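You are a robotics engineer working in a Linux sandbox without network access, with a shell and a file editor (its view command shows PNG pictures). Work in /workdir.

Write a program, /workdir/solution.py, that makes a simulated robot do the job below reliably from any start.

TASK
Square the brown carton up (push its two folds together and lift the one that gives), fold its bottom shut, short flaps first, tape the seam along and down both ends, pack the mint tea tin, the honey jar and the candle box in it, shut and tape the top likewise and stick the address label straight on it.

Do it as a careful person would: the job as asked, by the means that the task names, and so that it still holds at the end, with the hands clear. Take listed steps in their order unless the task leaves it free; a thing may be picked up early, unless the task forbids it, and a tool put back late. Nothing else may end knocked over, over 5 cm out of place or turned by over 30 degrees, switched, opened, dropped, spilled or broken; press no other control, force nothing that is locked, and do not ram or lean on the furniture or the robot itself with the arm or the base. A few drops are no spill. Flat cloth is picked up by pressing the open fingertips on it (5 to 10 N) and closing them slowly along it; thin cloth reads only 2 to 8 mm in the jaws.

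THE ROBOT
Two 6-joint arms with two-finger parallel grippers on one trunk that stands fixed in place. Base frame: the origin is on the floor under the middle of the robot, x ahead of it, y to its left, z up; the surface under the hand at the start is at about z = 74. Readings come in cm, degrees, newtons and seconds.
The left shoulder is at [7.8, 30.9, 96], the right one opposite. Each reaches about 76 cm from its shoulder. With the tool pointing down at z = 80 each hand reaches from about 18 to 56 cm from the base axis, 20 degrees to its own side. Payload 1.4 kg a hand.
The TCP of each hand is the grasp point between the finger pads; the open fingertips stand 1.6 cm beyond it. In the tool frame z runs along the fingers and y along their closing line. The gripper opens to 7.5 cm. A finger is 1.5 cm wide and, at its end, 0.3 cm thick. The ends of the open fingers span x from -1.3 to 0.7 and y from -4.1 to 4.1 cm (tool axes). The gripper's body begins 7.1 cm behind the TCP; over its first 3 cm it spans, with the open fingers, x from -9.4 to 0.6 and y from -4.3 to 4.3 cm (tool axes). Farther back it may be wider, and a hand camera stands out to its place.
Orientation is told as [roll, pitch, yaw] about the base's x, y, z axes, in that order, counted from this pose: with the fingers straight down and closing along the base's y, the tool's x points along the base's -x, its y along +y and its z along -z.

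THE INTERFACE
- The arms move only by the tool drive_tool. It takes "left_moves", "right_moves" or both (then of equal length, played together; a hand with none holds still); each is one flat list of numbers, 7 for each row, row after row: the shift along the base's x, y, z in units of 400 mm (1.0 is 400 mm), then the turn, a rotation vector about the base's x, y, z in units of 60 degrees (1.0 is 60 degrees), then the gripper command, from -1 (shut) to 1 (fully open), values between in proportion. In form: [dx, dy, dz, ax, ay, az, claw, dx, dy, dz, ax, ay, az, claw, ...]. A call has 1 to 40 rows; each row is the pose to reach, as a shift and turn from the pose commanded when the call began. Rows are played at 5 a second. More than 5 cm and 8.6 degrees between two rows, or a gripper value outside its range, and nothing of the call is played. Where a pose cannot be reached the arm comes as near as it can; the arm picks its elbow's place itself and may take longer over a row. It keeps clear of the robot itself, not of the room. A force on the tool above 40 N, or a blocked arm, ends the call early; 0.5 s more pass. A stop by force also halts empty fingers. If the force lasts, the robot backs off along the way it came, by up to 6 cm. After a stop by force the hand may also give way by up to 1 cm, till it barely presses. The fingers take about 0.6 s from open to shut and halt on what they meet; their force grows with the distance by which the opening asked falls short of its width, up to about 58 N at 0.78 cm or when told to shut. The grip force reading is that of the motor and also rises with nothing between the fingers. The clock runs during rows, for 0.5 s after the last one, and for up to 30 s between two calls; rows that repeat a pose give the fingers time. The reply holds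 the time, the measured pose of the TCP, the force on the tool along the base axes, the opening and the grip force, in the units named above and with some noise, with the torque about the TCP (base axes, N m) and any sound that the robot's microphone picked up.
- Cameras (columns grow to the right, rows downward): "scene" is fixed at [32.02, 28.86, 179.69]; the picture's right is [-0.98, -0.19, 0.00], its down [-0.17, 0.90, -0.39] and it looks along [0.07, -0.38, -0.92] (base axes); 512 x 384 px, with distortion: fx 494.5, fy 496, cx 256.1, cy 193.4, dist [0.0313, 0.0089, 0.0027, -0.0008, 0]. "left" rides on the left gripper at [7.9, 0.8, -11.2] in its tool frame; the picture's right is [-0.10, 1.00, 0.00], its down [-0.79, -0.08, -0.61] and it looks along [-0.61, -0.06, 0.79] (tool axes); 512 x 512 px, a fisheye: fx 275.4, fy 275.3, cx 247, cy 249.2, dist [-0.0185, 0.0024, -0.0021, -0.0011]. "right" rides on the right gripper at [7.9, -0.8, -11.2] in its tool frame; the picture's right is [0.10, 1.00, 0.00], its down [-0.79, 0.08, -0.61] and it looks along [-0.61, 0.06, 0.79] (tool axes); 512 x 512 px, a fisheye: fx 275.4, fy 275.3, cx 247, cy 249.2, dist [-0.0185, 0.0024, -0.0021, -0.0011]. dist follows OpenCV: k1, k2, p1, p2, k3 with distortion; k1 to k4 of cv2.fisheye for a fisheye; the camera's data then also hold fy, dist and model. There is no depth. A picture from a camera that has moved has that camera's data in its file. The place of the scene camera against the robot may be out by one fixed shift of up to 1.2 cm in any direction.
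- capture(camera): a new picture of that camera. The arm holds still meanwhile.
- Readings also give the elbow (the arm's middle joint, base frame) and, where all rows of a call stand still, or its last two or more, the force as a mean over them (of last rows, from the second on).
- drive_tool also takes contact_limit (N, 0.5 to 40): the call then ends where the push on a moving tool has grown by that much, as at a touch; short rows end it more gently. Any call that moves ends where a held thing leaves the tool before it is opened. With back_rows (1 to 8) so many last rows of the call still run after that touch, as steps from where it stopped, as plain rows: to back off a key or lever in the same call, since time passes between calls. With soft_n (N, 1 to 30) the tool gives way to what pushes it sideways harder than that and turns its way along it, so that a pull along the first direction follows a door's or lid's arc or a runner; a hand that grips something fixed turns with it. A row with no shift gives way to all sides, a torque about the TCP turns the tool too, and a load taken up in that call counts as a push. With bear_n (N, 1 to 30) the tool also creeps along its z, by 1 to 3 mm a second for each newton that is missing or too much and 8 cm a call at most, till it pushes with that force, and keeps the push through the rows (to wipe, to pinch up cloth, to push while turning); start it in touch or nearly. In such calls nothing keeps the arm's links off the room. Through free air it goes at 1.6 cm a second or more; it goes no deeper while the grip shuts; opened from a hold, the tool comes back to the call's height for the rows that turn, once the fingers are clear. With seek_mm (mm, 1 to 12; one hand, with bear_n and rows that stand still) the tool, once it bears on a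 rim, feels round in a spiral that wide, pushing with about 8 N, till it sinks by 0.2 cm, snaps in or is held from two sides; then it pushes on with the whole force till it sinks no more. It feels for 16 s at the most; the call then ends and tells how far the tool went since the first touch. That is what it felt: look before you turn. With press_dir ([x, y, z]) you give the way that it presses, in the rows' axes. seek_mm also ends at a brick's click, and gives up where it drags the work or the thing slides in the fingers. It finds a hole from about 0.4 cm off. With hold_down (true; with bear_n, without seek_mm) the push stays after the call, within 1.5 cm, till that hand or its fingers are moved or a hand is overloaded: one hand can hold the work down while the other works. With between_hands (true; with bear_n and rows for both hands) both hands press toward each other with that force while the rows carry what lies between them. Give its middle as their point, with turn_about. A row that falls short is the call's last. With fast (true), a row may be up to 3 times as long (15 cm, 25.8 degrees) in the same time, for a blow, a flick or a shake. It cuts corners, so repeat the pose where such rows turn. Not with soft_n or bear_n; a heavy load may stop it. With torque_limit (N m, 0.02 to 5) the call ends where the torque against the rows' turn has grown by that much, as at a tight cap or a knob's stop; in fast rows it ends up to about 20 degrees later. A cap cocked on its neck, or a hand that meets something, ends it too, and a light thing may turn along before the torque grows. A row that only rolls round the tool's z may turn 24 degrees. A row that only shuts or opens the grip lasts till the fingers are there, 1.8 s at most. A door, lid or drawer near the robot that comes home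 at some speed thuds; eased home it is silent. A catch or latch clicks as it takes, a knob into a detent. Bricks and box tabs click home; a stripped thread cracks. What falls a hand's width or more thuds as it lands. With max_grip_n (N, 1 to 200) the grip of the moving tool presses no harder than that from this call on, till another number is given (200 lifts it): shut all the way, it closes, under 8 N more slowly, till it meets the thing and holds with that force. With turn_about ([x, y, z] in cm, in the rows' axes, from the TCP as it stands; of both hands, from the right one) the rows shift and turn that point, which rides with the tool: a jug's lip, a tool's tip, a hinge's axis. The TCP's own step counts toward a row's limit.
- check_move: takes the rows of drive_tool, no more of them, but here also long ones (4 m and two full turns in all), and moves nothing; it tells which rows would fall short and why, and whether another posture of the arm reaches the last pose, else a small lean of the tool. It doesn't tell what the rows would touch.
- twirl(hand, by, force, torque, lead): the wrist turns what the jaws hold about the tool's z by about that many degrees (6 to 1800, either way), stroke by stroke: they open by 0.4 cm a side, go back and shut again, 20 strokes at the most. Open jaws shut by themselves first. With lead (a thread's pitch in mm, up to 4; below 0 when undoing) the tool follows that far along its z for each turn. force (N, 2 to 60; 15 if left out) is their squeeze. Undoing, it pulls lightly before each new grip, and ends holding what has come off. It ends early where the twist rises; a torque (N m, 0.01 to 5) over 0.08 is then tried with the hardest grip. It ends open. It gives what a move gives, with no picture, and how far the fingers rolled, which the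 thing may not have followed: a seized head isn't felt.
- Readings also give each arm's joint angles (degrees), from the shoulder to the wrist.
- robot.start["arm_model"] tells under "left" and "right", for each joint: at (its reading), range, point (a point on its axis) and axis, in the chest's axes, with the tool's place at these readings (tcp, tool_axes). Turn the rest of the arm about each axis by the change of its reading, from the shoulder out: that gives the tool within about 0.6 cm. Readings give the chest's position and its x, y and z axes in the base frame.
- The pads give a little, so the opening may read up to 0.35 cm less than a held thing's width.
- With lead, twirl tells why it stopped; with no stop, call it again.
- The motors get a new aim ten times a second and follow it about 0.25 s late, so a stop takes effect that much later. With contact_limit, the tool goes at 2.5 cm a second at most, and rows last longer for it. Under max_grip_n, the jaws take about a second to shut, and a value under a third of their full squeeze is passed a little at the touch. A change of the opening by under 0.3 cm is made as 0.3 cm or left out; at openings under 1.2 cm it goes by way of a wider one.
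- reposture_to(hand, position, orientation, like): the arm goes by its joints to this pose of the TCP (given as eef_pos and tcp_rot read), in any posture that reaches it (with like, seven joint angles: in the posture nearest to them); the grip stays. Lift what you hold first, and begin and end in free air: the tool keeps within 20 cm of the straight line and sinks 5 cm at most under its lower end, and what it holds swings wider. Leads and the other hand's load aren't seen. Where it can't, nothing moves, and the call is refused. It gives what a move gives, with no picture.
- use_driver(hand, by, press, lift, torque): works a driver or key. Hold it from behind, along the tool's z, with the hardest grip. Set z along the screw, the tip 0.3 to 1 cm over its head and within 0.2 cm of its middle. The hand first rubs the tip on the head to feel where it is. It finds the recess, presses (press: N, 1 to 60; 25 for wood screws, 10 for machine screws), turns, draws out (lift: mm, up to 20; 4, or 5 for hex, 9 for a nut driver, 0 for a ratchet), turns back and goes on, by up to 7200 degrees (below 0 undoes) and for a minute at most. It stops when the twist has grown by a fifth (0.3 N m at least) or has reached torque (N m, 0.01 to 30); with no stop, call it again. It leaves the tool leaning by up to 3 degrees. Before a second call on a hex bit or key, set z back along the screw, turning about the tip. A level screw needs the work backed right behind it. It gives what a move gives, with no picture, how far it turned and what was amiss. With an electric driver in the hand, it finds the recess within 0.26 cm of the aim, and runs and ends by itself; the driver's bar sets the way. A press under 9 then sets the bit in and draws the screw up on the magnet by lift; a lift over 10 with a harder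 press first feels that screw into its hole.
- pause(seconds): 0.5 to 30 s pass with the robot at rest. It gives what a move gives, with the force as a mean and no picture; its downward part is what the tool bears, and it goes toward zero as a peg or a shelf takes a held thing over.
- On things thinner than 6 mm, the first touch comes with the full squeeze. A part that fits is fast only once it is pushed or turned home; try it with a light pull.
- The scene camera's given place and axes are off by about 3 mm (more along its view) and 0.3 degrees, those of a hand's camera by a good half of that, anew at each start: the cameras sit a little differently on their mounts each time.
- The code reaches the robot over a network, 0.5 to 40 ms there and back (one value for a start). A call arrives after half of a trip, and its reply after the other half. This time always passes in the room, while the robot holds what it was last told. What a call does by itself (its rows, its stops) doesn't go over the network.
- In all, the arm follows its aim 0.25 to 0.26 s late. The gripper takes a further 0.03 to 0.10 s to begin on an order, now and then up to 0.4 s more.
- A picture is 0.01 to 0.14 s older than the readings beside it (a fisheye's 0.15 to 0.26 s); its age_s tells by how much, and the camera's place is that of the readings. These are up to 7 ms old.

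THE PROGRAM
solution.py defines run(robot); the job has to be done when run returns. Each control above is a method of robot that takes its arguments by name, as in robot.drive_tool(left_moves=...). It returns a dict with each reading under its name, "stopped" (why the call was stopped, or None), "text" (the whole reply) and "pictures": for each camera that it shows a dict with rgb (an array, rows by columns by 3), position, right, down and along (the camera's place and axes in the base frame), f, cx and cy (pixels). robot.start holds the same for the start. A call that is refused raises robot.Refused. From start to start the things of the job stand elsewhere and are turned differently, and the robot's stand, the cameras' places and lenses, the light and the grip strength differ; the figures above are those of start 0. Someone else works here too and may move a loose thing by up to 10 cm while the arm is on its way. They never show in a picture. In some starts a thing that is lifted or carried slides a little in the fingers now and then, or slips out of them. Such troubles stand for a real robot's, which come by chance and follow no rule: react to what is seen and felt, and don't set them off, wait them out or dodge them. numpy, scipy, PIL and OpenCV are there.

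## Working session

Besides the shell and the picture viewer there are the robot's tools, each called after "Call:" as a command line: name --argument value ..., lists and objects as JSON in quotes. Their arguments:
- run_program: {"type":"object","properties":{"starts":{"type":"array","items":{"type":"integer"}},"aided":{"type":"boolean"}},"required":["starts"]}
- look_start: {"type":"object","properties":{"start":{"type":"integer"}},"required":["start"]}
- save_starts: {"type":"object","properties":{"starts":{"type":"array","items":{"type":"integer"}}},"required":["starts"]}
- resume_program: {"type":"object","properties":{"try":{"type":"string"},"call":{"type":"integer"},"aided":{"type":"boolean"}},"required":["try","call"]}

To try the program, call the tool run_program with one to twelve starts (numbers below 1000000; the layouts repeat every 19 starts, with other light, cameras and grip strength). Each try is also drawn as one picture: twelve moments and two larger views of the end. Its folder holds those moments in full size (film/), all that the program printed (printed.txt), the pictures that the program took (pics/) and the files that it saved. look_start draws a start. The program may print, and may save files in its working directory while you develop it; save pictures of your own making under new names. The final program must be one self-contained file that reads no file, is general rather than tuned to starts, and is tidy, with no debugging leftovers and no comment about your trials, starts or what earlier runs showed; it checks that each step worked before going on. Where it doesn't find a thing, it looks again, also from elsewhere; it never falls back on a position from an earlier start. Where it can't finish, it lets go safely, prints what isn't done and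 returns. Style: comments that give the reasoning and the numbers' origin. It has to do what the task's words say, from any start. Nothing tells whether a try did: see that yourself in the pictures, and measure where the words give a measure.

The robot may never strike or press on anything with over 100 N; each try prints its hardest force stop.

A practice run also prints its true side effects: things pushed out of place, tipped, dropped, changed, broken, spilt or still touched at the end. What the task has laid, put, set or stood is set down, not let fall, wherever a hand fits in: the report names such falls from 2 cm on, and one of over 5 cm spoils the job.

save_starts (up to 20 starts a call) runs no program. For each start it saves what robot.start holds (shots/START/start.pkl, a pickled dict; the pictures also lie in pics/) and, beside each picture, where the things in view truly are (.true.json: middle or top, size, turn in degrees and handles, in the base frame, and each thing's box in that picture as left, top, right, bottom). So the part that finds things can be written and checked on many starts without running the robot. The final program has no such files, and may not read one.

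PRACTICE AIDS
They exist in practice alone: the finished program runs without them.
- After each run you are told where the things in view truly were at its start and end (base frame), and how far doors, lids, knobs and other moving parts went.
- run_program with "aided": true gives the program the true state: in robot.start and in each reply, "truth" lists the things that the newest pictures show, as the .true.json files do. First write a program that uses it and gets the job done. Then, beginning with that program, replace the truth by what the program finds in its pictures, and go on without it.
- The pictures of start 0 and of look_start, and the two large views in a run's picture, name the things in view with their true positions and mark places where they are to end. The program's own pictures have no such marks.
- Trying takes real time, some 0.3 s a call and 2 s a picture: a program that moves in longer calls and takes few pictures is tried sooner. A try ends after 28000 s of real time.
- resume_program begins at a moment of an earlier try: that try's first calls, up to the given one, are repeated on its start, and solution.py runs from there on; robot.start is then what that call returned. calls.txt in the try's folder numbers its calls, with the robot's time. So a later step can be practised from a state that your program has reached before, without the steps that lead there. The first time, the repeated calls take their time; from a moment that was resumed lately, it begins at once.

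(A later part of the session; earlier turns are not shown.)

```bash
cd /workdir && cat p/c_plan.py p/d_calib.py p/e_things.py
```

```text
# ---------------------------------------------------------------- clearance and paths

# The robot's own platform, mast and head, measured in its pictures, and the table.
PLATFORM = box((0, 0, 84), (31.6, 90, 8.4))
BODY = [PLATFORM, box((-4.6, 0, 115), (7, 7, 60)), box((-3, 0, 146), (20, 26, 16))]
TABLE_TOP = box((60, 0, TABLE - 5), (90, 200, 10))
EYE = vec(7.9, 0.8, -11.2)             # the left hand's camera in its tool frame; the right one's is mirrored

# Tool rotations to choose from: every 10 degrees of lean, and every 15 degrees about the fingers.
ROTATIONS = np.array([rz(way) @ ry(-lean) @ rz(roll - way) @ DOWN for lean in range(0, 100, 10)
                      for way in np.arange(0, 360, 360 / max(1, round(30 * sin(lean)))) for roll in range(0, 360, 15)])


def hand_balls(side, gap):
    """Balls (x, y, z, radius) that outline the hand in the tool frame.

    A finger is a wedge: from its end it thickens by 21 degrees on the outside and widens by 55 degrees toward -x.
    """
    balls, half = [], gap / 2
    for back in (0, 1, 2, 3.2, 4.5, 5.9):
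        thick, wide = 0.3 + 0.39 * back, 1.1 + 1.45 * back
        balls += [(x, y, 1.6 - back, 0) for x in np.linspace(0.3, 0.3 - wide, 2 + int(back / 2)) for y in (-half - thick, half + thick)]
        r, cores = (0.9 * thick, [0]) if gap < 1 else (thick / 2, [-half - thick / 2, half + thick / 2])
        balls += [(x, y, 1.6 - back, r) for x in np.linspace(0.3 - r, 0.3 - wide + 1.8 * r, 3) for y in cores if back]
    rails = ((-5.3, max(3.6, half + 1.9)), (-7.5, 3.5))
    balls += [(x, y, z, 0.8) for x in np.linspace(-8.7, -0.3, 5) for z, wide in rails for y in np.linspace(-wide, wide, 5)]
    balls += [(-4.4, 0, z, 3.0) for z in (-10, -12.5, -15, -17.5)]
    balls += [(8.6, 0.8 * side, -12.1, 1.9), (5.2, 0.5 * side, -12, 1.1), (2, 0.3 * side, -11.6, 1.1)]
    return np.array(balls)


def forearm_start(joints, axes):
    """The forearm is cranked: it starts beside the elbow."""
    d = joints[3] - joints[2]
    return joints[3] - (d * cos(ELBOW_BEND) + np.cross(axes[1], d) * sin(ELBOW_BEND)) * cos(ELBOW_BEND)


def arm_balls(side, q, hand):
    """Centres, for each row of q, and radii of the hand's balls and of 12 more along the arm, the upper arm's last."""
    p, R, joints, axes = chain(side, q)
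    crank = forearm_start(joints, axes)
    links = [joints[4] + (joints[3] - joints[4]) * t for t in (0.4, 1)]
    links += [joints[3] + (crank - joints[3]) * t for t in (0.17, 0.34, 0.5, 0.67, 0.84)]
    links += [joints[2] + (joints[1] - joints[2]) * t for t in (0.2, 0.4, 0.6)] + [joints[2], crank]
    centres = np.concatenate([p[:, None] + hand[:, :3] @ R.transpose(0, 2, 1), np.stack(links, 1)], 1)
    return centres, np.r_[hand[:, 3], [4.2] * 10, 6, 6]


def link_boxes(side, q, gap, shift=0):
    p, R, joints, axes = chain(side, q)
    crank = forearm_start(joints, axes)
    hand = (((-1.5, 0, 0.1), (4, gap + 2, 3)), ((-3.5, 0, -3), (8, gap + 5, 3)), ((-4.5, 0, -6.4), (10, max(10, gap + 5.7), 4)),
            ((-4.4, 0, -14), (6, 6, 12)), ((6.5, 0.8 * side, -11.7), (8, 4.5, 4.5)))
    boxes = [box(p + R @ vec(*centre), size, R) for centre, size in hand]
    boxes += [bar(joints[3], joints[4], 6.5), bar(crank, joints[3], 7), bar(joints[1], joints[2], 7.5),
              box((joints[2] + crank) / 2, (10, 10, 15), frame(crank - joints[2], axes[1]))]
    return [(centre + shift, axes, half) for centre, axes, half in boxes]


@dataclass
class Space:
    """What an arm has to keep clear of."""
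    things: list
    work: list = ()        # what the fingertips are to touch: the nearer to them, the less room is asked for
    guarded: list = ()     # the other arm as the robot believes it to stand, which its own guard goes by

    def plus(self, things=(), work=()):
        return Space([*self.things, *things], [*self.work, *work], self.guarded)

    def beside(self, arm, q=None, gap=None):
        """The same with this arm standing in it."""
        q, gap = arm.aim if q is None else q, arm.grip if gap is None else gap
        p, R = arm.pose_at(q)
        held = [box(p + R @ ball[:3], [1.8 * ball[3]] * 3, R) for ball in arm.held]
        return Space([*self.things, *link_boxes(arm.side, arm.true(q), gap, arm.shift), *held], self.work, link_boxes(arm.side, q, gap))


def clearance(arm, q, gap, space):
    """The least distance between the arm and the things in space, for each row of q."""
    q, bare = np.atleast_2d(q), hand_balls(arm.side, gap)
    hand = np.vstack([bare, arm.held])
    centres, radii = arm_balls(arm.side, arm.true(q), hand)
    centres += arm.shift
    room = box_distance(centres, space.things) - radii
    if len(space.work):
        far = np.r_[norm(np.c_[hand[:, 0], abs(hand[:, 1]) - gap / 2, hand[:, 2]] - TIP), [30] * 12]
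        near = box_distance(centres, space.work) - radii + 0.3 * (far < 3)
        room = np.minimum(room, np.where(far < 1.5, 9, near * np.maximum(1, 10 / np.maximum(far, 1))))
    centres, radii = arm_balls(arm.side, q, bare)
    guard = (box_distance(centres, space.guarded) - radii).min(1) - 1
    platform = (box_distance(centres[:, :-5], [PLATFORM]) - radii[:-5]).min(1) - 0.5
    return np.minimum(room.min(1), np.minimum(guard, platform))


def strain(margin, room=2.0):
    """Cost of a posture: nothing with 12 degrees to the joints' limits and 2 cm of room."""
    return np.where(margin < 1, 999, np.maximum(2 - margin / 6, 0) ** 2 + 9 * np.maximum(2 - room, 0) ** 2)


def posture_cost(arm, p, R, gap, space, wish=0, room=2.0, keep=300):
    """The cost of each pose, on top of wish. Clearance is dear, so all but the most promising are ruled out."""
    q, margin = arm.solve(p, R)
    cost = strain(margin) + wish
    best = np.argsort(cost)[:keep]
    total = cost + 999
    total[best] = cost[best] + 9 * np.maximum(room - clearance(arm, q[best], gap, space), 0) ** 2
    return total


def thread(arm, stages, gap=0, stiff=1.0, keep=400):
    """Picks one pose of each stage (positions, rotations, costs, space) so that all fit and the joints move little.

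    Returns the poses and their total cost.
    """
    layers = []
    for positions, rotations, costs, space in stages:
        positions = np.broadcast_to(positions, (len(rotations), 3))
        q, margin = arm.solve(positions, rotations)
        costs = costs + 0 * margin
        ok = np.flatnonzero(margin >= 1)
        if not len(ok):
            raise Trouble(f'the {arm.name} arm cannot reach {positions[0].round()}')
        # Clearance is dear, so it is reckoned for a random share of the candidates when there are very many.
        ok = ok[np.argsort(strain(margin[ok]) + costs[ok] + np.random.default_rng(0).uniform(0, 2, len(ok)))[:4 * keep]]
        cost = strain(margin[ok], clearance(arm, q[ok], gap, space)) + costs[ok]
        best = np.argsort(cost)[:keep]
        ok, cost, back = ok[best], cost[best], None
        if layers:
            q0, cost0 = layers[-1][2:4]
            ways = cost0 + stiff * (dot(q[ok], q[ok])[:, None] + dot(q0, q0) - 2 * q[ok] @ q0.T) / 900
            back, cost = ways.argmin(1), cost + ways.min(1)
        layers.append((positions[ok], rotations[ok], q[ok], cost, back))
    k = layers[-1][3].argmin()
    total, poses = layers[-1][3][k], []
    for positions, rotations, _, _, back in layers[::-1]:
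        poses.append((positions[k], rotations[k]))
        k = None if back is None else back[k]
    return poses[::-1], total


def track(arm, points, spaces, costs=0, rotations=ROTATIONS, gap=0, stiff=2.0):
    """A tool rotation for each of the points that the fingertips are to pass, and the cost of them all."""
    stages = [(point - rotations @ TIP, rotations, costs, space) for point, space in zip(points, spaces)]
    poses, total = thread(arm, stages, gap, stiff)
    return [R for _, R in poses], total


def blend(keys, rotations):
    """A function that interpolates the rotations given at these values of its argument."""
    order = np.argsort(keys)
    slerp = Slerp(vec(*keys)[order], Rotation.from_matrix(np.array(rotations)[order]))
    return lambda key: slerp(np.clip(key, min(keys), max(keys))).as_matrix()


def joint_line(side, q0, q1, step, turn):
    """Postures on the straight line in joint space, no farther apart than this at the tool."""
    p, R = forward(side, q0 + np.linspace(0, 1, 9)[:, None] * (q1 - q0))
    longest = max(norm(np.diff(p, axis=0)).max() / step, norm(rotvec(R[1:] @ R[:-1].transpose(0, 2, 1))).max() / turn)
    count = max(1, math.ceil(8 * longest))
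    return q0 + np.arange(1, count + 1)[:, None] / count * (q1 - q0)


def find_path(arm, q0, q1, gap, space, upright=None, room=2.0):
    """Postures to pass on the way to q1. upright: a direction in the tool frame that is to stay within 40 degrees of up."""
    ends = np.array([q0, q1])
    end_room, end_places = clearance(arm, ends, gap, space), forward(arm.side, ends)[0]

    def free(a, b):
        q = joint_line(arm.side, a, b, 1.5, 4)
        p, R = arm.pose_at(q)
        # Where an end lies close to something, the room asked for grows with the distance from that end.
        needed = (end_room - 0.25 + 0.15 * norm(forward(arm.side, q)[0][:, None] - end_places)).min(1)
        level = upright is None or (R @ upright)[:, 2].min() > cos(40)
        return level and (clearance(arm, q, gap, space) >= np.minimum(needed, room)).all()

    if free(q0, q1):
        return [q1]
    rng = np.random.default_rng(1)
    from_start, to_end = [], []
    for i in range(600):
        p, R = arm.pose_at(q0 + (q1 - q0) * rng.choice([0, 1, rng.random()]))
        spread = 1 + i / 60
        via, margin = arm.solve(p + rng.normal(0, 3 * spread, 3) + Z * rng.uniform(3, 12) - R[:, 2] * rng.uniform(0, 8),
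                                turned(rng.normal(0, 6 * spread, 3)) @ R)
        if margin < 3 or abs(via[4] - 90) > 78 or clearance(arm, via, gap, space)[0] < room:
            continue
        first, last = free(q0, via), free(via, q1)
        if first and last:
            return [via, q1]
        for second in to_end[-6:] if first else ():
            if free(via, second):
                return [via, second, q1]
        for before in from_start[-6:] if last else ():
            if free(before, via):
                return [before, via, q1]
        from_start += [via] * first
        to_end += [via] * last
    raise Trouble(f'no free way for the {arm.name} arm')


def travel(rig, arm, pose, space, gap=None, upright=None, hold=1):
    """Takes an arm through free air to a pose."""
    q, margin = arm.solve(*pose)
    if margin < -1:
        raise Trouble(f'the {arm.name} arm cannot reach {pose[0].round()}')
    gap = arm.grip if gap is None else gap
    path = find_path(arm, arm.aim, q, max(gap, arm.gap), space.beside(rig.other(arm)), upright)
    postures = np.vstack([joint_line(arm.side, a, b, 3.5, 7) for a, b in zip([arm.aim] + path, path)] + [q] * hold)
    arm.grip, arm.trim = gap, np.zeros(6)
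    rig.play({arm: [(posture, NO_FORCE) for posture in postures]})


def park(rig, arm, space):
    """Takes an arm out to its own side, high over the table and out of the other's way."""
    travel(rig, arm, arm.pose_at(vec(-35, -10, 98, 72, 90, 0)), space, gap=0)
# ---------------------------------------------------------------- calibration

# Before anything has been seen: nothing on the table is over 8 cm high, except for the leaflet on its stand at the back.
UNSEEN = Space(BODY + [box((60, 0, TABLE), (90, 200, 16)), box((62, -17, 87.3), (1, 66, 32.8), ry(36))])


def calibration_postures(arm, count):
    """Postures that spread all joints over the range that the job uses, with the camera toward the back of the table."""
    q = np.random.default_rng(1).uniform((-25, -20, 45, -40, 35, -105), (65, 60, 140, 75, 145, 105), (12000, 6))
    p, R = forward(arm.side, q)
    inside = (abs(p - vec(38, 15 * arm.side, 96)) < vec(14, 40, 8)).all(1) & (R[:, 2, 2] < -0.2)
    facing = dot(R @ vec(-0.35, 0, 0.94), unit(vec(60, -15, 80) - p - R @ EYE)) > 0.72
    q = q[inside & facing]
    left = list(q[clearance(arm, q, 0, UNSEEN) > 4.5][:count])
    order = [arm.aim]
    while left:
        order.append(left.pop(int(np.argmin([abs(posture - order[-1]).max() for posture in left]))))
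    return order[1:]


def matched_rays(views):
    """SIFT matches between all pairs of views: both views' numbers, and both rays in their cameras' axes."""
    found = []
    for view in views:
        sift = cv2.SIFT_create(1200, contrastThreshold=0.02, enable_precise_upscale=True)
        points, looks = sift.detectAndCompute(cv2.cvtColor(view.rgb, cv2.COLOR_RGB2GRAY), view.mask)
        found.append((view.rays(np.array([point.pt for point in points])), np.sqrt(looks / looks.sum(1, keepdims=True))))
    rows = []
    for i, (rays_i, looks_i) in enumerate(found):
        for j, (rays_j, looks_j) in enumerate(found[:i]):
            alike = looks_i @ looks_j.T
            own, partner = np.arange(len(alike)), alike.argmax(1)
            best, mutual = alike[own, partner], alike.argmax(0)[partner] == own
            alike[own, partner] = 0
            good = mutual & (1 - best < 0.6 * (1 - alike.max(1)))
            if good.sum() >= 8:
                rows.append(np.c_[np.tile((i, j), (good.sum(), 1)), rays_i[good], rays_j[partner[good]]])
    rows = np.vstack(rows)
    rows = rows[::max(1, len(rows) // 10000)]
    return rows[:, 0].astype(int), rows[:, 1].astype(int), rows[:, 2:5], rows[:, 5:]


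def ray_misses(views, matches):
    """By how many pixels each pair of rays misses, and the point where they come closest."""
    i, j, a, b = matches
    places, axes = np.array([view.p for view in views]), np.array([view.R for view in views])
    a, b, baseline = apply(axes[i], a), apply(axes[j], b), places[j] - places[i]
    plane_a, plane_b, across = np.cross(baseline, a), np.cross(baseline, b), np.cross(a, b)
    miss = 275 * dot(plane_a, b) / np.sqrt(dot(plane_a, plane_a) + dot(plane_b, plane_b) + 1e-6)
    return miss, places[i] + a * (dot(plane_b, across) / (dot(across, across) + 1e-9))[:, None]


def fit_rig(rig, views):
    """Sets the joints' zeros, the arms' shifts and the cameras' mounts so that matching rays meet.

    Returns the matched points in space.
    """
    matches = matched_rays(views)
    # Spread of each unknown beforehand, after what the robot's description says: first the scene camera, then each arm.
    spread = np.r_[[0.8] * 3, [0.3] * 3, np.tile([6] * 6 + [3] * 3 + [0.15] * 3 + [0.2] * 3, 2)]

    def misses(x):
        rig.scene_shift, rig.scene_turn = x[:3], turned(x[3:6])
        for arm, own in zip(rig.arms, x[6:].reshape(2, -1)):
            arm.offsets, arm.shift, arm.eye_shift, arm.eye_turn = own[:6], own[6:9], own[9:12], turned(own[12:])
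        for view in views:
            view.place(rig)
        return ray_misses(views, matches)

    x = np.zeros(len(spread))
    for scale in np.repeat((30, 15, 8, 4, 2, 1, 0.7, 0.7), 2):      # pixels beyond which a match counts less and less
        miss = misses(x)[0]
        weight = 0.3 / scale / (1 + (miss / scale) ** 2)
        slopes = np.array([(misses(x + d)[0] - miss) * 1000 * weight for d in np.eye(len(x)) / 1000])
        x = x - np.linalg.solve(slopes @ slopes.T + np.diag(spread ** -2), slopes @ (miss * weight) + x / spread ** 2)
    miss, points = misses(x)
    if (abs(miss) < 2).mean() < 0.4:
        raise Trouble('the cameras do not agree with one another')
    return points[abs(miss) < 1]


def calibration_views(rig, count=16):
    for arm in rig.arms:
        park(rig, arm, UNSEEN)
    views = [rig.capture('scene')]
    for arm in rig.arms:
        for q in calibration_postures(arm, count):
            # Three rows at rest, because a hand camera's picture is up to a quarter of a second old.
            travel(rig, arm, arm.pose_at(q), UNSEEN, hold=3)
            views.append(rig.capture(arm.name))
        park(rig, arm, UNSEEN)
    return views
# ---------------------------------------------------------------- what the things look like

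# Colours as brightness, log(red/green) and log(green/blue), each against the table's, as the pictures show them.
TINTS = {'red': (-0.35, 0.72, -0.13), 'crimson': (-0.35, 0.58, -0.33), 'orange': (-0.2, 0.2, 0.48), 'gold': (0.05, -0.08, 0.33),
         'green': (-0.85, -0.5, 0), 'white': (0.45, -0.21, -0.28), 'black': (-0.5, -0.22, -0.31), 'wood': (0, 0, 0)}
TINT_SPREAD = vec(0.45, 0.14, 0.18)


def rectangle(u, v, z, length, width, step=2.5):
    """Points along a level rectangle and its direction there, as an array of (point, direction)."""
    corners = vec(u, v, z) + vec((-1, -1, 0), (1, -1, 0), (1, 1, 0), (-1, 1, 0)) * vec(length, width, 0) / 2
    marks = []
    for a, b in zip(corners, np.roll(corners, -1, 0)):
        count = max(1, round(norm(b - a) / step))
        marks += [(a + (b - a) * t, unit(b - a)) for t in (np.arange(count) + 0.5) / count]
    return np.array(marks)


def ring(u, v, z, radius, count=14):
    turns = rz(np.arange(count) * 360 / count)
    return np.stack([vec(u, v, z) + turns[..., 0] * radius, turns[..., 1]], 1)


def posts(length, width, *heights):
    return np.array([(point, Z) for point in grid([-length / 2, length / 2], [-width / 2, width / 2], heights)])


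def point_of(x, y, z):
    return np.stack(np.broadcast_arrays(x, y, z), -1)


@dataclass
class Thing:
    """A rigid thing, in its own frame: u along it, v across it and the height above the table.

    Its place may be given by arrays, for as many places at once.
    """
    name: str
    solids: list       # boxes that fill it
    marks: list        # its sharp edges, as (point, direction)
    spots: dict        # colour: points that show this colour from most sides
    x: float = 0
    y: float = 0
    yaw: float = 0
    z: float = TABLE

    @property
    def R(self):
        return rz(self.yaw)

    def at(self, u=0.0, v=0.0, z=0.0):
        return point_of(self.x, self.y, self.z) + self.R @ vec(u, v, z)

    def placed(self, points):
        return self.at()[..., None, :] + points @ np.swapaxes(self.R, -1, -2)

    def boxes(self):
        return [(self.at(*centre), self.R @ R, half) for centre, R, half in self.solids]

    def edges(self, pick=slice(None)):
        marks = np.vstack(self.marks)[pick]
        return self.placed(marks[:, 0]), marks[:, 1] @ np.swapaxes(self.R, -1, -2)


# All sizes are measured in the pictures. The goods stand on the tray's floor, 0.6 cm above the table.
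TIN = Thing('mint tea tin', [box((0, 0, 4), (5, 5, 6.8))],
            [rectangle(0, 0, 7.35, 4.9, 4.9, 1.3), rectangle(0, 0, 6.2, 5, 5), rectangle(0, 0, 0.6, 4.8, 4.8), posts(4.8, 4.8, 2, 3.5, 5)],
            {'green': grid([-1.9, 1.9], [-1.9, 1.9], [1.3, 5.3]), 'gold': grid([-1.5, 1.5], [-1.5, 1.5], [7.3])})
JAR = Thing('honey jar', [box((0, 0, 3.8), (4.5, 4.5, 6.4), rz(turn)) for turn in (0, 45)],
            [ring(0, 0, 7, 2.35), ring(0, 0, 5.8, 2.45), ring(0, 0, 0.6, 2.45)],
            {'gold': ring(0, 0, 7, 1.7, 8)[:, 0], 'orange': ring(0, 0, 5, 2.3, 6)[:, 0]})
CANDLES = Thing('candle box', [box((0, 0, 3.1), (9, 4.6, 5))],
                [rectangle(0, 0, 5.6, 9, 4.6, 1.5), rectangle(0, 0, 0.6, 9, 4.6), posts(9, 4.6, 1.8, 3.1, 4.4)],
                {'crimson': grid([-3.7, -1.2, 1.2, 3.7], [-1.6, 1.6], [1.5, 5])})
TRAY = Thing('tray', [box((0, 0, 0.7), (22, 14, 1.4))], [rectangle(0, 0, 0.8, 21.3, 13.4, 1.5)], {})
# The label lies on its feeder and stands 2.4 cm out over its near end.
LABEL = Thing('label', [box((2.6, 0, 3.7), (11.8, 12, 7.4)), box((0, 0, 7.3), (11.4, 7.6, 0.3))], [rectangle(0, 0, 7.5, 11.4, 7.6, 1)],
              {'white': grid([-5.2, -1.5, 2, 5.2], [-3.3, 3.3], [7.5]), 'black': grid([0, 3.5, 7.2], [-4.9, 4.9], [4, 7.3])})
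# The tape gun lies on its side: handle, roll and roller.
GUN = Thing('tape gun', [box((-9.1, -1.65, 2.9), (12.4, 2.4, 3.2)), box((11, -3.2, 2.9), (8.5, 4, 5.6), rz(-35))]
            + [box((3.65, 1.05, 2.9), (10, 4.3, 5), rz(turn)) for turn in (0, 45, 90, 135)],
            [rectangle(-9.1, -1.65, 4.25, 12.2, 2, 1.5), rectangle(-9.1, -1.65, 1.5, 12.2, 2, 1.5), ring(3.65, 1.05, 5.4, 5.3, 20),
             ring(3.65, 1.05, 5.4, 3.7), ring(3.65, 1.05, 0.6, 5.3), ring(13.9, -4.8, 5.7, 1.05, 8)],
            {'red': np.vstack([grid([-14, -11, -8, -5], [-1.65], [2.2, 3.8]), ring(3.65, 1.05, 5.4, 2.3, 4)[:, 0]]),
             'orange': ring(3.65, 1.05, 5, 4.6, 8)[:, 0]})
# The leaflet leans back on its stand; its place is the middle of its foot.
LEAFLET = Thing('leaflet', [box(ry(30.6) @ Z * 15.2, (1, 42, 30.6), ry(30.6))], [rectangle(-15.4, 0, 0, 30, 41.9) @ ry(120.6).T], {})

# The carton between the middle planes of its board.
LENGTH, WIDTH, HEIGHT, FLAP, BOARD = 22.05, 15.3, 9.6, 7.6, 0.35
SHORT, LONG = ('left', 'right'), ('near', 'far')
# Points on its panels' edges: the panel, how far along each of its two sides, and which side the edge runs along.
# The hinges are left to the walls, and the corners to the long walls.
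CARTON_MARKS = np.array([(panel, s, t, 1) for panel in range(12) for t in (1, -1)[:1 + (panel < 4)]
                         for s in np.linspace(-0.85, 0.85, 5 if panel % 4 < 2 else 7)]
                        + [(panel, s, t, 2) for panel in range(2, 12) for s in (1, -1) for t in (-0.6, 0, 0.6)])


@dataclass
class Carton:
    """u runs to its right end, v to its far wall and w to the end that is up. Lying, that end faces the robot.

    Its place and angles may be given by arrays, for as many cartons at once.
    """
    x: float
    y: float
    yaw: float
    skew: float = 90       # the angle between its walls, 3.5 when flat
    left: float = 0        # the flaps at the end that is up: 0 in line with their walls and 90 shut
    right: float = 0
    near: float = 0
    far: float = 0
    under: float = 0       # all flaps at the other end
    lying: bool = False
    name = 'carton'
    spots = {}

    @property
    def R(self):
        return rz(self.yaw) @ rx(90 * self.lying)

    def at(self, u=0.0, v=0.0, w=0.0):
        z = 0.2 + WIDTH / 2 * sin(self.skew) if self.lying else HEIGHT / 2 + max(0.2, FLAP * cos(self.under))
        return point_of(self.x, self.y, TABLE + z) + self.R @ vec(u, v, w)

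    def wall(self, name):
        """The middle of a wall, half its length as a vector, and its inward normal."""
        R = self.R
        along, across = R[..., 0] * LENGTH / 2, apply(R, rz(self.skew)[..., 0]) * WIDTH / 2
        side = -1 if name in ('left', 'near') else 1
        if name in SHORT:
            return self.at() + side * along, across, side * unit(np.cross(R[..., 2], across))
        return self.at() + side * across, along, -side * R[..., 1]

    def flap(self, name, angle, end=1):
        """The middle of a flap's hinge, the flap's direction from there, and the direction in which it folds."""
        middle, _, inward = self.wall(name)
        up, angle = end * self.R[..., 2], np.asarray(angle)[..., None]
        # The short flaps fold in under the long ones, so their hinges lie a board's thickness lower.
        return middle + up * (HEIGHT / 2 - 0.4 * (name in SHORT)), up * cos(angle) + inward * sin(angle), inward * cos(angle) - up * sin(angle)

    def panels(self):
        """The walls, the upper flaps and the other flaps, each as its middle and half of each of its sides."""
        walls, flaps = [], {1: [], -1: []}
        for name in SHORT + LONG:
            middle, along, _ = self.wall(name)
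            walls += [middle, along, self.R[..., 2] * (HEIGHT / 2 - 0.4 * (name in SHORT))]
            for end, angle in ((1, getattr(self, name)), (-1, self.under)):
                hinge, out, _ = self.flap(name, angle, end)
                flaps[end] += [hinge + out * FLAP / 2, along - unit(along) * 0.2, out * FLAP / 2]
        vectors = np.stack(np.broadcast_arrays(*walls, *flaps[1], *flaps[-1]), -2)
        return vectors.reshape(*vectors.shape[:-2], 12, 3, 3)

    def boxes(self):
        return [(middle, np.column_stack([unit(a), unit(b), unit(np.cross(a, b))]), vec(norm(a), norm(b), BOARD / 2))
                for middle, a, b in self.panels()]

    def edges(self, pick=slice(None)):
        panel, s, t, way = CARTON_MARKS[pick].T
        panels, panel = self.panels(), panel.astype(int)
        points = panels[..., panel, 0, :] + s[:, None] * panels[..., panel, 1, :] + t[:, None] * panels[..., panel, 2, :]
        return points, unit(panels)[..., panel, way.astype(int), :]


def boxes_of(things):
    return [solid for thing in things for solid in thing.boxes()]
```

```bash
cd /workdir && cat p/f_see.py p/g_bench.py p/z_dev.py; cat statics.py fake.py plot.py data.py build.py ed.py last.sh short.sh
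```

```text
# ---------------------------------------------------------------- seeing

def hidden(eye, points, boxes):
    """Whether a box stands between the eye and each point. The boxes count as a little smaller than they are."""
    start = points + unit(eye - points) * 0.3
    blocked = np.zeros(points.shape[:-1], bool)
    for centre, R, half in boxes:
        a, way = (start - centre) @ R, (eye - start) @ R + 1e-9
        reach = np.sign(way) * np.maximum(half - 0.3, 0.02)
        blocked |= np.maximum(((-reach - a) / way).max(-1), 0) < np.minimum(((reach - a) / way).min(-1), 1)
    return blocked


class View:
    """A picture prepared for fitting models to it."""

    def __init__(self, camera, rig):
        self.camera = camera
        self.free = self.free_of_robot(rig)
        rgb = camera.rgb.astype(np.float32)
        # The table, which fills most of the picture, gives the camera's brightness and colour cast.
        light = np.log(cv2.GaussianBlur(rgb, (0, 0), 1) + 12) @ np.float32([[1 / 3, 1, 0], [1 / 3, -1, 1], [1 / 3, 0, -1]])
        table = camera.project(grid(range(28, 58, 2), range(-60, 30, 2), [TABLE]))[None]
        table = self.read(light, table)[self.read(self.free, table) > 0.9]
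        self.tint = light - np.float32(np.median(table[table[:, 1] > 0.15] if len(table) > 30 else light[self.free > 0], 0))
        # Edges as vectors of twice their angle, so that opposite gradients add up and grain cancels out.
        smooth = np.sqrt(cv2.GaussianBlur(rgb, (0, 0), 0.8))
        gx, gy = cv2.Sobel(smooth, -1, 1, 0), cv2.Sobel(smooth, -1, 0, 1)
        energy = (gx * gx + gy * gy).sum(-1)
        scale = self.free / (energy + cv2.GaussianBlur(energy, (0, 0), 2) + 4 * np.median(energy[self.free > 0]))
        self.edges = np.dstack([(gy * gy - gx * gx).sum(-1) * scale, -2 * (gx * gy).sum(-1) * scale])
        self.blurred = {}

    def free_of_robot(self, rig):
        camera = self.camera
        mask = camera.mask.copy()
        boxes = BODY[1:] if camera.name == 'scene' else []
        for arm in rig.arms:
            q, gap = camera.postures[arm.name]
            if arm.name == camera.name:
                # Each finger moves about 22 pixels for each cm that it opens.
                for half, side in ((GRIPPER_OUTLINE[:8], 1), (GRIPPER_OUTLINE[8:], -1)):
                    cv2.fillConvexPoly(mask, cv2.convexHull(np.int32([*half, *(half + (side * 11 * gap, 0))])), 0) if gap > 1 else None
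            else:
                boxes = boxes + link_boxes(arm.side, arm.true(q), gap, arm.shift)
        for centre, R, half in boxes:
            corners = centre + grid(*[(-1, 0, 1)] * 3) * (half + 0.5) @ R.T
            ahead = unit(corners - camera.p) @ camera.R[:, 2] > 0.2
            if ahead.sum() > 2:
                cv2.fillConvexPoly(mask, cv2.convexHull(np.int32(camera.project(corners[ahead]))), 0)
        return np.float32(cv2.erode(mask, np.ones((5, 5)), borderValue=0) > 0)

    @staticmethod
    def read(picture, pixels):
        return cv2.remap(picture, pixels.astype(np.float32), None, cv2.INTER_LINEAR)

    def sees(self, points, boxes):
        return self.read(self.free, self.camera.project(points)[None])[0] * ~hidden(self.camera.p, points, boxes)

    def edge_match(self, points, directions, blur):
        """About 1 where the picture has an edge at the point and along the direction, about 0 in grain."""
        if blur not in self.blurred:
            self.blurred[blur] = cv2.GaussianBlur(self.edges, (0, 0), blur) * (1.3 + 0.5 * blur)
        pixels = self.camera.project(points)
        way = unit(self.camera.project(points + directions * 0.1) - pixels + 1e-6)
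        found = self.read(self.blurred[blur], pixels)
        return found[..., 0] * (way[..., 0] ** 2 - way[..., 1] ** 2) + found[..., 1] * 2 * way[..., 0] * way[..., 1]

    def tint_match(self, points, tints):
        pixels = self.camera.project(points)
        off = (self.read(self.tint, pixels) - tints) / TINT_SPREAD
        free = self.read(self.free, pixels)
        return np.exp(-dot(off, off) / 2) * free, free


def colour_score(views, thing):
    if not thing.spots:
        return 0
    points = thing.placed(np.vstack(list(thing.spots.values())))
    tints = np.vstack([[TINTS[name]] * len(own) for name, own in thing.spots.items()])
    match, seen = sum(np.array(view.tint_match(points, tints)) for view in views)
    return (match / (seen + 1)).mean(-1)


def edge_score(views, model, boxes, blur, samples):
    """A function that tells for an array of models how well the edges are found that are in sight as this one stands.

    A score of 0.5 means that most of them are.
    """
    seen = np.array([view.sees(model.edges()[0], boxes + model.boxes()) > 0.9 for view in views])
    pick = np.random.default_rng(0).permutation(np.flatnonzero(seen.any(0)))[:samples]
    seen = seen[:, pick]

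    def score(models):
        points, directions = np.broadcast_arrays(*models.edges(pick))
        found = [view.edge_match(points[:, own], directions[:, own], blur).sum(1) for view, own in zip(views, seen) if own.any()]
        return sum(found, np.zeros(len(points))) / max(seen.sum(), 12)

    return score


def vary(model, reach, score, tries):
    """The model with the fields named in reach changed, by no more than that, so that its score is highest."""
    now, span = vec(*[getattr(model, name) for name in reach]), vec(*reach.values())
    best, least = search(lambda x: -score(replace(model, **dict(zip(reach, x.T)))), now - span, now + span, tries, 3)
    return replace(model, **dict(zip(reach, best))), -least


def locate(views, model, far, turn, others=(), **more):
    """Finds a thing within far cm and turn degrees of where the model has it; more: other fields to fit, and by how much.

    Returns the fitted model and its score.
    """
    boxes, guesses = boxes_of(others), [model]
    radius = norm((model.edges()[0] - model.at())[:, :2]).max()
    if far > 2:
        steps, turns = np.arange(-far, far, 1.3), np.linspace(-turn, turn, 1 + 2 * round(turn * radius / 90))
        places = grid(model.x + steps, model.y + steps, model.yaw + turns)
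        by_edges, scores = edge_score(views, model, boxes, 5, 50), []
        for part in np.array_split(places, 1 + len(places) // 3000):
            models = replace(model, x=part[:, 0], y=part[:, 1], yaw=part[:, 2])
            # A thing does not stand in another one: the tin's lid is as golden as the jar's.
            scores.append((colour_score(views, models) if model.spots else by_edges(models)) - (box_distance(models.at(0, 0, 4), boxes) < 1))
        scores, guesses = np.concatenate(scores), []
        # Creases and print look much like edges, so the best few places all get a closer look.
        for _ in range(2 if model.spots else 5):
            x, y, yaw = places[scores.argmax()]
            guesses.append(replace(model, x=x, y=y, yaw=yaw))
            scores[norm(places[:, :2] - (x, y)) < 3] = -9
    reach, fits = dict(x=2, y=2, yaw=min(turn, 200 / radius), **more), []
    for guess in guesses:
        points = guess.edges()[0]
        near = sorted(views, key=lambda view: -view.sees(points, boxes).mean() / norm(view.camera.p - guess.at()))[:6]
        by_edges = edge_score(near, guess, boxes, 3.5, 70)
        guess = vary(guess, reach, lambda models: by_edges(models) + colour_score(near, models) / 2, 700)[0]
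        guess, score = vary(guess, {name: span * 0.3 for name, span in reach.items()}, edge_score(near, guess, boxes, 2, 120), 150)
        fits.append((score + colour_score(near, replace(guess, x=vec(guess.x))), guess, near))
    _, model, near = max(fits, key=lambda fit: fit[0])
    return vary(model, {name: span * 0.12 for name, span in reach.items()}, edge_score(near, model, boxes, 1, 400), 100)


def flap_angle(views, carton, name, low, high):
    """The angle in this range at which the pictures show the flap's edges best, and its score."""
    panel = 4 + (SHORT + LONG).index(name)
    angles = np.arange(low, high + 1, 1.5)
    points, directions = replace(carton, **{name: angles}).edges(CARTON_MARKS[:, 0] == panel)
    boxes = [solid for i, solid in enumerate(carton.boxes()) if i != panel]
    found = seen = 0
    for view in views:
        weights = view.sees(points.reshape(-1, 3), boxes).reshape(len(angles), -1)
        found, seen = found + (view.edge_match(points, directions, 1.5) * weights).sum(1), seen + weights.sum(1)
    score = found / np.maximum(seen, 0.5 * len(views) * points.shape[1])
    return angles[score.argmax()], score.max()
# ---------------------------------------------------------------- the bench: what is known about the table

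class Bench:
    """The robot with what it has seen of the table."""

    def __init__(self, rig):
        self.rig, self.left, self.right = rig, rig.left, rig.right
        self.things = {}         # by name, all that stands on the table
        self.bare = None         # for each square cm, the distance to the table's edge or to something unknown

    @property
    def carton(self):
        return self.things['carton']

    def note(self, thing):
        self.things[thing.name] = thing
        return thing

    def others(self, *names):
        return [thing for name, thing in self.things.items() if name not in names]

    def space(self, *without):
        return Space(BODY + [TABLE_TOP] + boxes_of(self.others(*without)))

    def bare_at(self, points):
        x, y = np.clip(np.round(points[..., :2] - (10, -90)).astype(int), 0, (69, 139)).T
        return self.bare[x, y].T

    def view(self, arm, target, space, way=None, distance=36.0):
        """A hand camera's picture of the target, if possible from this direction."""
        rig = self.rig
        space = space.beside(rig.other(arm))
        blockers = link_boxes(-arm.side, rig.other(arm).q, 0) + BODY

        def poses(x):
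            sight = rz(x[:, 0]) @ ry(90 + x[:, 1])
            # The fingers cover the picture's lower half; what lies 12 degrees off the tool's axis is in the clear.
            R = sight @ rz(x[:, 2]) @ ry(12)
            eye = target - sight[..., 2] * x[:, 3:]
            return eye - R @ (EYE * (1, arm.side, 1)), R, eye

        def cost(x):
            p, R, eye = poses(x)
            q = arm.solve(p, R)[0]
            wish = ((x[:, 3] - distance) / 6) ** 2 + (norm(q - arm.aim) / 120) ** 2
            wish += 12 * (1 - unit(eye - target) @ (Z if way is None else unit(way)))
            line = target + np.linspace(0.2, 1, 6)[:, None, None] * (eye - target)
            return posture_cost(arm, p, R, arm.grip, space, wish + 5 * (box_distance(line, blockers).min(0) < 4), room=4, keep=120)

        x, least = search(cost, (-180, 25, -180, 0.7 * distance), (180, 90, 180, 1.4 * distance), 2500, 3)
        if least > 200:
            raise Trouble(f'the {arm.name} camera cannot be brought to bear')
        p, R, _ = poses(x[None])
        travel(rig, arm, (p[0], R[0]), space, hold=3)
        return rig.capture(arm.name)

    def survey_pictures(self):
        """Pictures from above of each arm's side of the table."""
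        cameras = []
        for arm, targets in ((self.left, ((36, 16), (42, -8))), (self.right, ((40, -26), (38, -54)))):
            cameras += [self.view(arm, vec(*target, TABLE + 3), UNSEEN, distance=42) for target in targets]
            park(self.rig, arm, UNSEEN)
        return cameras

    def find_all(self, cameras):
        """Finds everything, in the parts of the table that the arms can work in. The last four cameras look from above."""
        rig, views = self.rig, [View(camera, self.rig) for camera in cameras]

        def find(model, where, far, turn, least=0.3, **more):
            guess = replace(model, **dict(zip(('x', 'y', 'yaw'), where)))
            region = guess.at() + grid([-1, 0, 1], [-1, 0, 1], [0]) * far * 0.7
            # Each part of the region is searched in the views that show it best.
            quality = np.array([view.sees(region, []) * unit(view.camera.p - region)[:, 2] / norm(view.camera.p - region) for view in views])
            found = locate([views[i] for i in np.unique(np.argsort(-quality, 0)[:2])], guess, far, turn, self.others(model.name), **more)[0]
            found, score = locate(views, found, 0, min(turn, 10), self.others(model.name), **more)
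            if score < least:
                raise Trouble(f'the {model.name} is not to be seen')
            return self.note(found)

        # Matching pictures with one another leaves the height of the whole open by a centimetre or two; the label settles it.
        label = find(LABEL, (50, 14, 0), 24, 50, z=2)
        drop = Z * (label.z - TABLE)
        rig.scene_shift, rig.left.shift, rig.right.shift = rig.scene_shift - drop, rig.left.shift - drop, rig.right.shift - drop
        for camera in cameras:
            camera.place(rig)
        self.note(replace(label, z=TABLE))
        find(LEAFLET, (60, -17, 0), 20, 20)
        find(GUN, (40, -54, 0), 22, 50)
        find(Carton(0, 0, 0, 3.5, lying=True), (38, -24, -95), 20, 40, least=0.2)
        candles, tin = find(CANDLES, (36, 16, 0), 26, 90), find(TIN, (36, 16, 0), 26, 45)
        middle, row = (candles.at() + tin.at()) / 2, candles.at() - tin.at()
        jar = find(JAR, (*middle[:2], 0), 12, 0, least=0.25)
        find(TRAY, (jar.x, jar.y, math.degrees(math.atan2(row[1], row[0]))), 4, 12, least=0.2)
        self.map_table(views)

    def map_table(self, views):
        """Bare table is what looks like wood from some side, or lies under a known thing."""
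        cells = grid(range(10, 80), range(-90, 50), [TABLE]).reshape(70, 140, 3)
        wood = np.sort([view.tint_match(cells, 0)[0] for view in views], 0)[-2] > 0.55
        known = box_distance(cells + Z, boxes_of(self.others('carton'))) < 2.5
        bare = cv2.morphologyEx(np.uint8((wood | known) & (cells[..., 0] > 16)), cv2.MORPH_CLOSE, np.ones((3, 3)))
        self.bare = cv2.distanceTransform(np.pad(bare, 1), cv2.DIST_L2, 3)[1:-1, 1:-1]
# ---------------------------------------------------------------- DEV ONLY
import pickle, sys, time, contextlib, traceback, os
np.set_printoptions(precision=1, suppress=True, linewidth=200)
class Dev:
    n = 0; truth = {}; fresh = {}; pics = []; calls = 0
def note_truth(reply):
    Dev.fresh = {t['name'].replace('brown carton ', ''): t for t in reply.get('truth', [])}; Dev.truth.update(Dev.fresh)
def fmt(v, d=1): return ' '.join(f'{x:.{d}f}' for x in v)
def flaps_text():
    T = Dev.fresh; sh = lambda k: ''.join(w[0].upper() if w == 'back' else w[0] for w in k.split()[:2])
    out = [f"{sh(k)}={t['now']:.0f}" for k, t in sorted(T.items(), key=lambda k: k[0].split()[1:]) if 'now' in t and 'flap' in k and abs(t['now']) > 1.5 and not ('bottom' in k and abs(t['now'] - 90) < 0.5)]
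    for k in ('left wall', 'right wall', 'back wall'):
        if k in T: out.append('th=%.0f' % (T[k]['now'] if k[0] != 'b' else 180 - T[k]['now'])); break
    if 'brown carton' in T: t = T['brown carton']; out.append(f"{fmt(t['centre'])} y{t['yaw']:.0f} t{t['tilt']}")
    return ' '.join(out)
class Spy:
    def __init__(s, robot): s.r = robot; s.start = robot.start; s.Refused = robot.Refused; note_truth(robot.start)
    def __getattr__(s, k):
        def call(**kw):
            r = getattr(s.r, k)(**kw); Dev.n += 1; note_truth(r); Dev.reply = r; return r
        return call
_drive, _capture = Rig.drive, Rig.capture
def drive(self, part, options):
    try: _drive(self, part, options)
    finally:
        extra = [l for l in Dev.reply['text'].split('\n') if not l.startswith(('clock', 'left_', 'right_', 'chest', 'left joints', 'right joints'))]
        print(f'[{Dev.n}]', ' | '.join(f"{a.name[0]} {fmt(a.goal[0] + a.goal[1] @ TIP)} e {fmt(a.lag)} F {fmt(Dev.reply[a.name + '_force'], 0)}" + (f' gap {a.gap}' if abs(a.gap - a.grip) > 0.15 else '') for a in part[0]), '|', flaps_text(), *(['!!', Dev.reply['stopped'], *extra] if extra or Dev.reply['stopped'] else []))
def capture(self, name):
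    c = _capture(self, name); c.truth = dict(Dev.truth); c.fresh = set(Dev.fresh); c.n = Dev.n; Dev.pics.append(c); return c
Rig.drive, Rig.capture = drive, capture
class Pickler(pickle.Pickler):
    def persistent_id(s, o):
        if isinstance(o, Spy): return 'robot'
        if isinstance(o, type) and o.__name__ in globals() and globals()[o.__name__] is o and o.__module__ == __name__: return 'class:' + o.__name__
def save(obj, path):
    with open(path, 'wb') as f: Pickler(f).dump(obj)
def load(path, robot=None):
    with open(path, 'rb') as f:
        u = pickle.Unpickler(f); u.persistent_load = lambda k: robot if k == 'robot' else globals()[k[6:]]; return u.load()
def dev_main(robot):
    rig = Rig(robot); views = calibration_views(rig); t = time.process_time(); points = fit_rig(rig, views); print('fit', time.process_time() - t)
    for a in rig.arms: print(a.name, a.offsets, a.shift, a.eye_shift)
    print('scene', rig.scene_shift); save((rig, points, Dev.truth, Dev.n), 'rig.pkl')
def run(robot):
    t = time.time()
    with open('out.txt', 'w', buffering=1) as f, contextlib.redirect_stdout(f):
        try: dev_main(Spy(robot))
        except Exception: traceback.print_exc(file=f); sys.stderr.write('EXC\n')
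    save(Dev.pics, 'pics.pkl'); print('wall', round(time.time() - t), 'cpu', round(time.process_time()))
from data import *
TR = {'mint tea tin': (TIN, 0), 'honey jar': (JAR, 0), 'candle box': (CANDLES, 0), 'gift tray': (TRAY, 0), 'address label': (LABEL, 90), 'red tape gun': (GUN, 0), 'leaflet': (LEAFLET, 90)}
PERIOD = {'mint tea tin': 90, 'honey jar': 1e-3, 'candle box': 180, 'tray': 180}
def true_things(truth):
    out = {}
    for k, (th, dy) in TR.items():
        t = truth[k]; c = vec(*t['centre']); yaw = t['yaw'] + dy
        if k == 'leaflet': c = c - rz(yaw) @ X * 9.85
        out[th.name] = replace(th, x=c[0], y=c[1], yaw=yaw)
    t = truth['brown carton']; c = vec(*t['centre']) + rz(t['yaw']) @ X * 7.55; out['carton'] = Carton(c[0], c[1], t['yaw'], 3.5, lying=True)
    return out
if __name__ == '__main__':
  import sol
  _l = sol.locate; S = {}
  def loc(*a, **k): r = _l(*a, **k); S[r[0].name] = r[1]; return r
  sol.locate = loc
  for n in map(int, sys.argv[1:]):
    rig, P, truth, cams = calib(n); b = Bench(rig); t0 = time.process_time(); T = true_things(truth)
    try: b.find_all(cams)
    except Trouble as e: print('   !!', e)
    E = {k: vec(t.x - T[k].x, t.y - T[k].y, wrap(t.yaw - T[k].yaw, PERIOD.get(k, 360))) for k, t in b.things.items()}; g = np.median(list(E.values()), 0) * (1, 1, 0)
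    print(n, '%.0fs' % (time.process_time() - t0), fmt(g[:2]), *[f'| {k[:3]} {fmt(e - g)} ({S[k]:.2f})' for k, e in E.items()], flush=True)
    save(b, f'cal/bench{n}.pkl')
"""A robot that simply obeys."""
import pickle, numpy as np, sol
from sol import *
class Fake:
    class Refused(Exception): pass
    def __init__(s, n):
        s.start = pickle.load(open(f'/workdir/shots/{n}/start.pkl', 'rb')); s.last = {k: v for k, v in s.start.items() if k != 'pictures'}; s.rows = 0
        s.cmd = {h: Arm(h, s.last).reading for h in ('left', 'right')}
    def drive_tool(s, **k):
        r = s.last = dict(s.last, text='clock', stopped=None)
        for h, side in (('left', 1), ('right', -1)):
            if h + '_moves' in k:
                m = vec(*k[h + '_moves'][-7:]); p, R = s.cmd[h]; s.cmd[h] = p, R = p + m[:3] * 40, turned(m[3:6] * 60) @ R; n = len(k[h + '_moves']) // 7
                r[h + '_eef_pos'], r[h + '_tcp_rot'], r[h + '_joint angles'], r[h + '_finger_gap'] = list(p), list(Rotation.from_matrix(R @ DOWN.T).as_euler('xyz', degrees=True)), list(np.insert(inverse(side, p, R), 2, 0)), round((m[6] + 1) * 3.75, 2)
        s.rows += n + 2.5
        return r
    def capture(s, camera): return dict(pictures=s.start['pictures'])
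from statics import *
def plan_view(b, extra=(), s=3):
    im = np.full((70 * s, 140 * s, 3), 40, np.uint8); im[cv2.resize(b.bare, None, fx=s, fy=s) > 0.5] = (200, 170, 120)
    def draw(boxes, col):
        for c, R, h in boxes:
            P = c + grid(*[(-1, 1)] * 3) * h @ R.T; cv2.polylines(im, [cv2.convexHull(np.int32((P[:, 1::-1] - (-90, 10)) * s))], True, col)
    draw(boxes_of(b.things.values()), (0, 0, 0))
    for things, col in extra: draw(boxes_of(things), col)
    return np.ascontiguousarray(im[::-1, ::-1])
if __name__ == '__main__':
    ims = []
    for n in range(19): im = plan_view(load(f'cal/bench{n}.pkl'), s=2); cv2.putText(im, str(n), (2, 14), 0, 0.5, (255, 255, 0)); ims.append(im)
    show(ims, 4)
from sol import *
import glob, json
def rundir(n): return f'/workdir/runs/{79 if n < 10 else 80:03d}_start{n}'
def calib(n): return load(f'/workdir/cal/{n}.pkl')
def show(ims, cols, path='v/a.png', scale=1):
    ims = [np.clip(i, 0, 255).astype(np.uint8) for i in ims]; ims = [np.dstack([i] * 3) if i.ndim == 2 else i for i in ims]
    h, w = max(i.shape[0] for i in ims), max(i.shape[1] for i in ims); rows = -(-len(ims) // cols); out = np.zeros((rows * h, cols * w, 3), np.uint8)
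    for k, i in enumerate(ims): out[k // cols * h:k // cols * h + i.shape[0], k % cols * w:k % cols * w + i.shape[1]] = i
    if scale != 1: out = cv2.resize(out, None, fx=scale, fy=scale, interpolation=cv2.INTER_AREA if scale < 1 else cv2.INTER_CUBIC)
    cv2.imwrite(path, out[..., ::-1])
"""build.py [final]: joins the parts into solution.py (and sol.py, the dev build for offline tools)."""
import glob, sys
parts = sorted(glob.glob('/workdir/p/[a-y]_*.py')); body = '\n\n'.join(open(f).read() for f in parts)
dev = body + '\n\n' + open('/workdir/p/z_dev.py').read()
open('/workdir/sol.py', 'w').write(dev)
open('/workdir/solution.py', 'w').write(body if 'final' in sys.argv else dev)
def sub(path, a, b, count=1):
    path = '/workdir/p/' + path if '/' not in path else path
    s = open(path).read(); assert a in s, (path, a[:80]); open(path, 'w').write(s.replace(a, b) if count == 0 else s.replace(a, b, count))
def cut(path, start, end, new):
    """replaces from the start marker up to (not including) the end marker; end None: to the file's end"""
    path = '/workdir/p/' + path; s = open(path).read(); i = s.index(start); j = len(s) if end is None else s.index(end, i + 1)
    open(path, 'w').write(s[:i] + new + s[j:])
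#!/bin/bash
# last.sh [cols scale]: print the newest run's log and make a montage of its pictures
R=$(ls -d /workdir/runs/* | tail -1); echo $R; cut -c1-${W:-230} $R/out.txt | tail -${N:-60}
F=$(ls $R/pics/*.png | grep -v /000_); [ -n "$F" ] && python3 /workdir/mont.py /workdir/v/a.png ${1:-4} ${2:-0.75} $(echo "$F" | tail -${K:-12})
#!/bin/bash
# one line for each call of the newest run
R=$(ls -d /workdir/runs/* | tail -1); python3 - $R <<'PY'
import sys,re
out=[]
for l in open(sys.argv[1]+'/out.txt'):
    l=l.rstrip(); m=re.match(r'\[(\d+)\]',l)
    l=re.sub(r' r -?\d+ -?\d+ -?\d+ F',' F',l); l=re.sub(r'(lb|rb|fb|Bb)=9\d ','',l)
    if out and (l.startswith('     ') or (m and out[-1].startswith(m.group(0)))): out[-1]+=' | '+l[len(m.group(0)) if m else 0:].strip()
    else: out.append(l)
import os
print('\n'.join(l[:220] for l in out[-int(os.environ.get('N',50)):]))
PY
```

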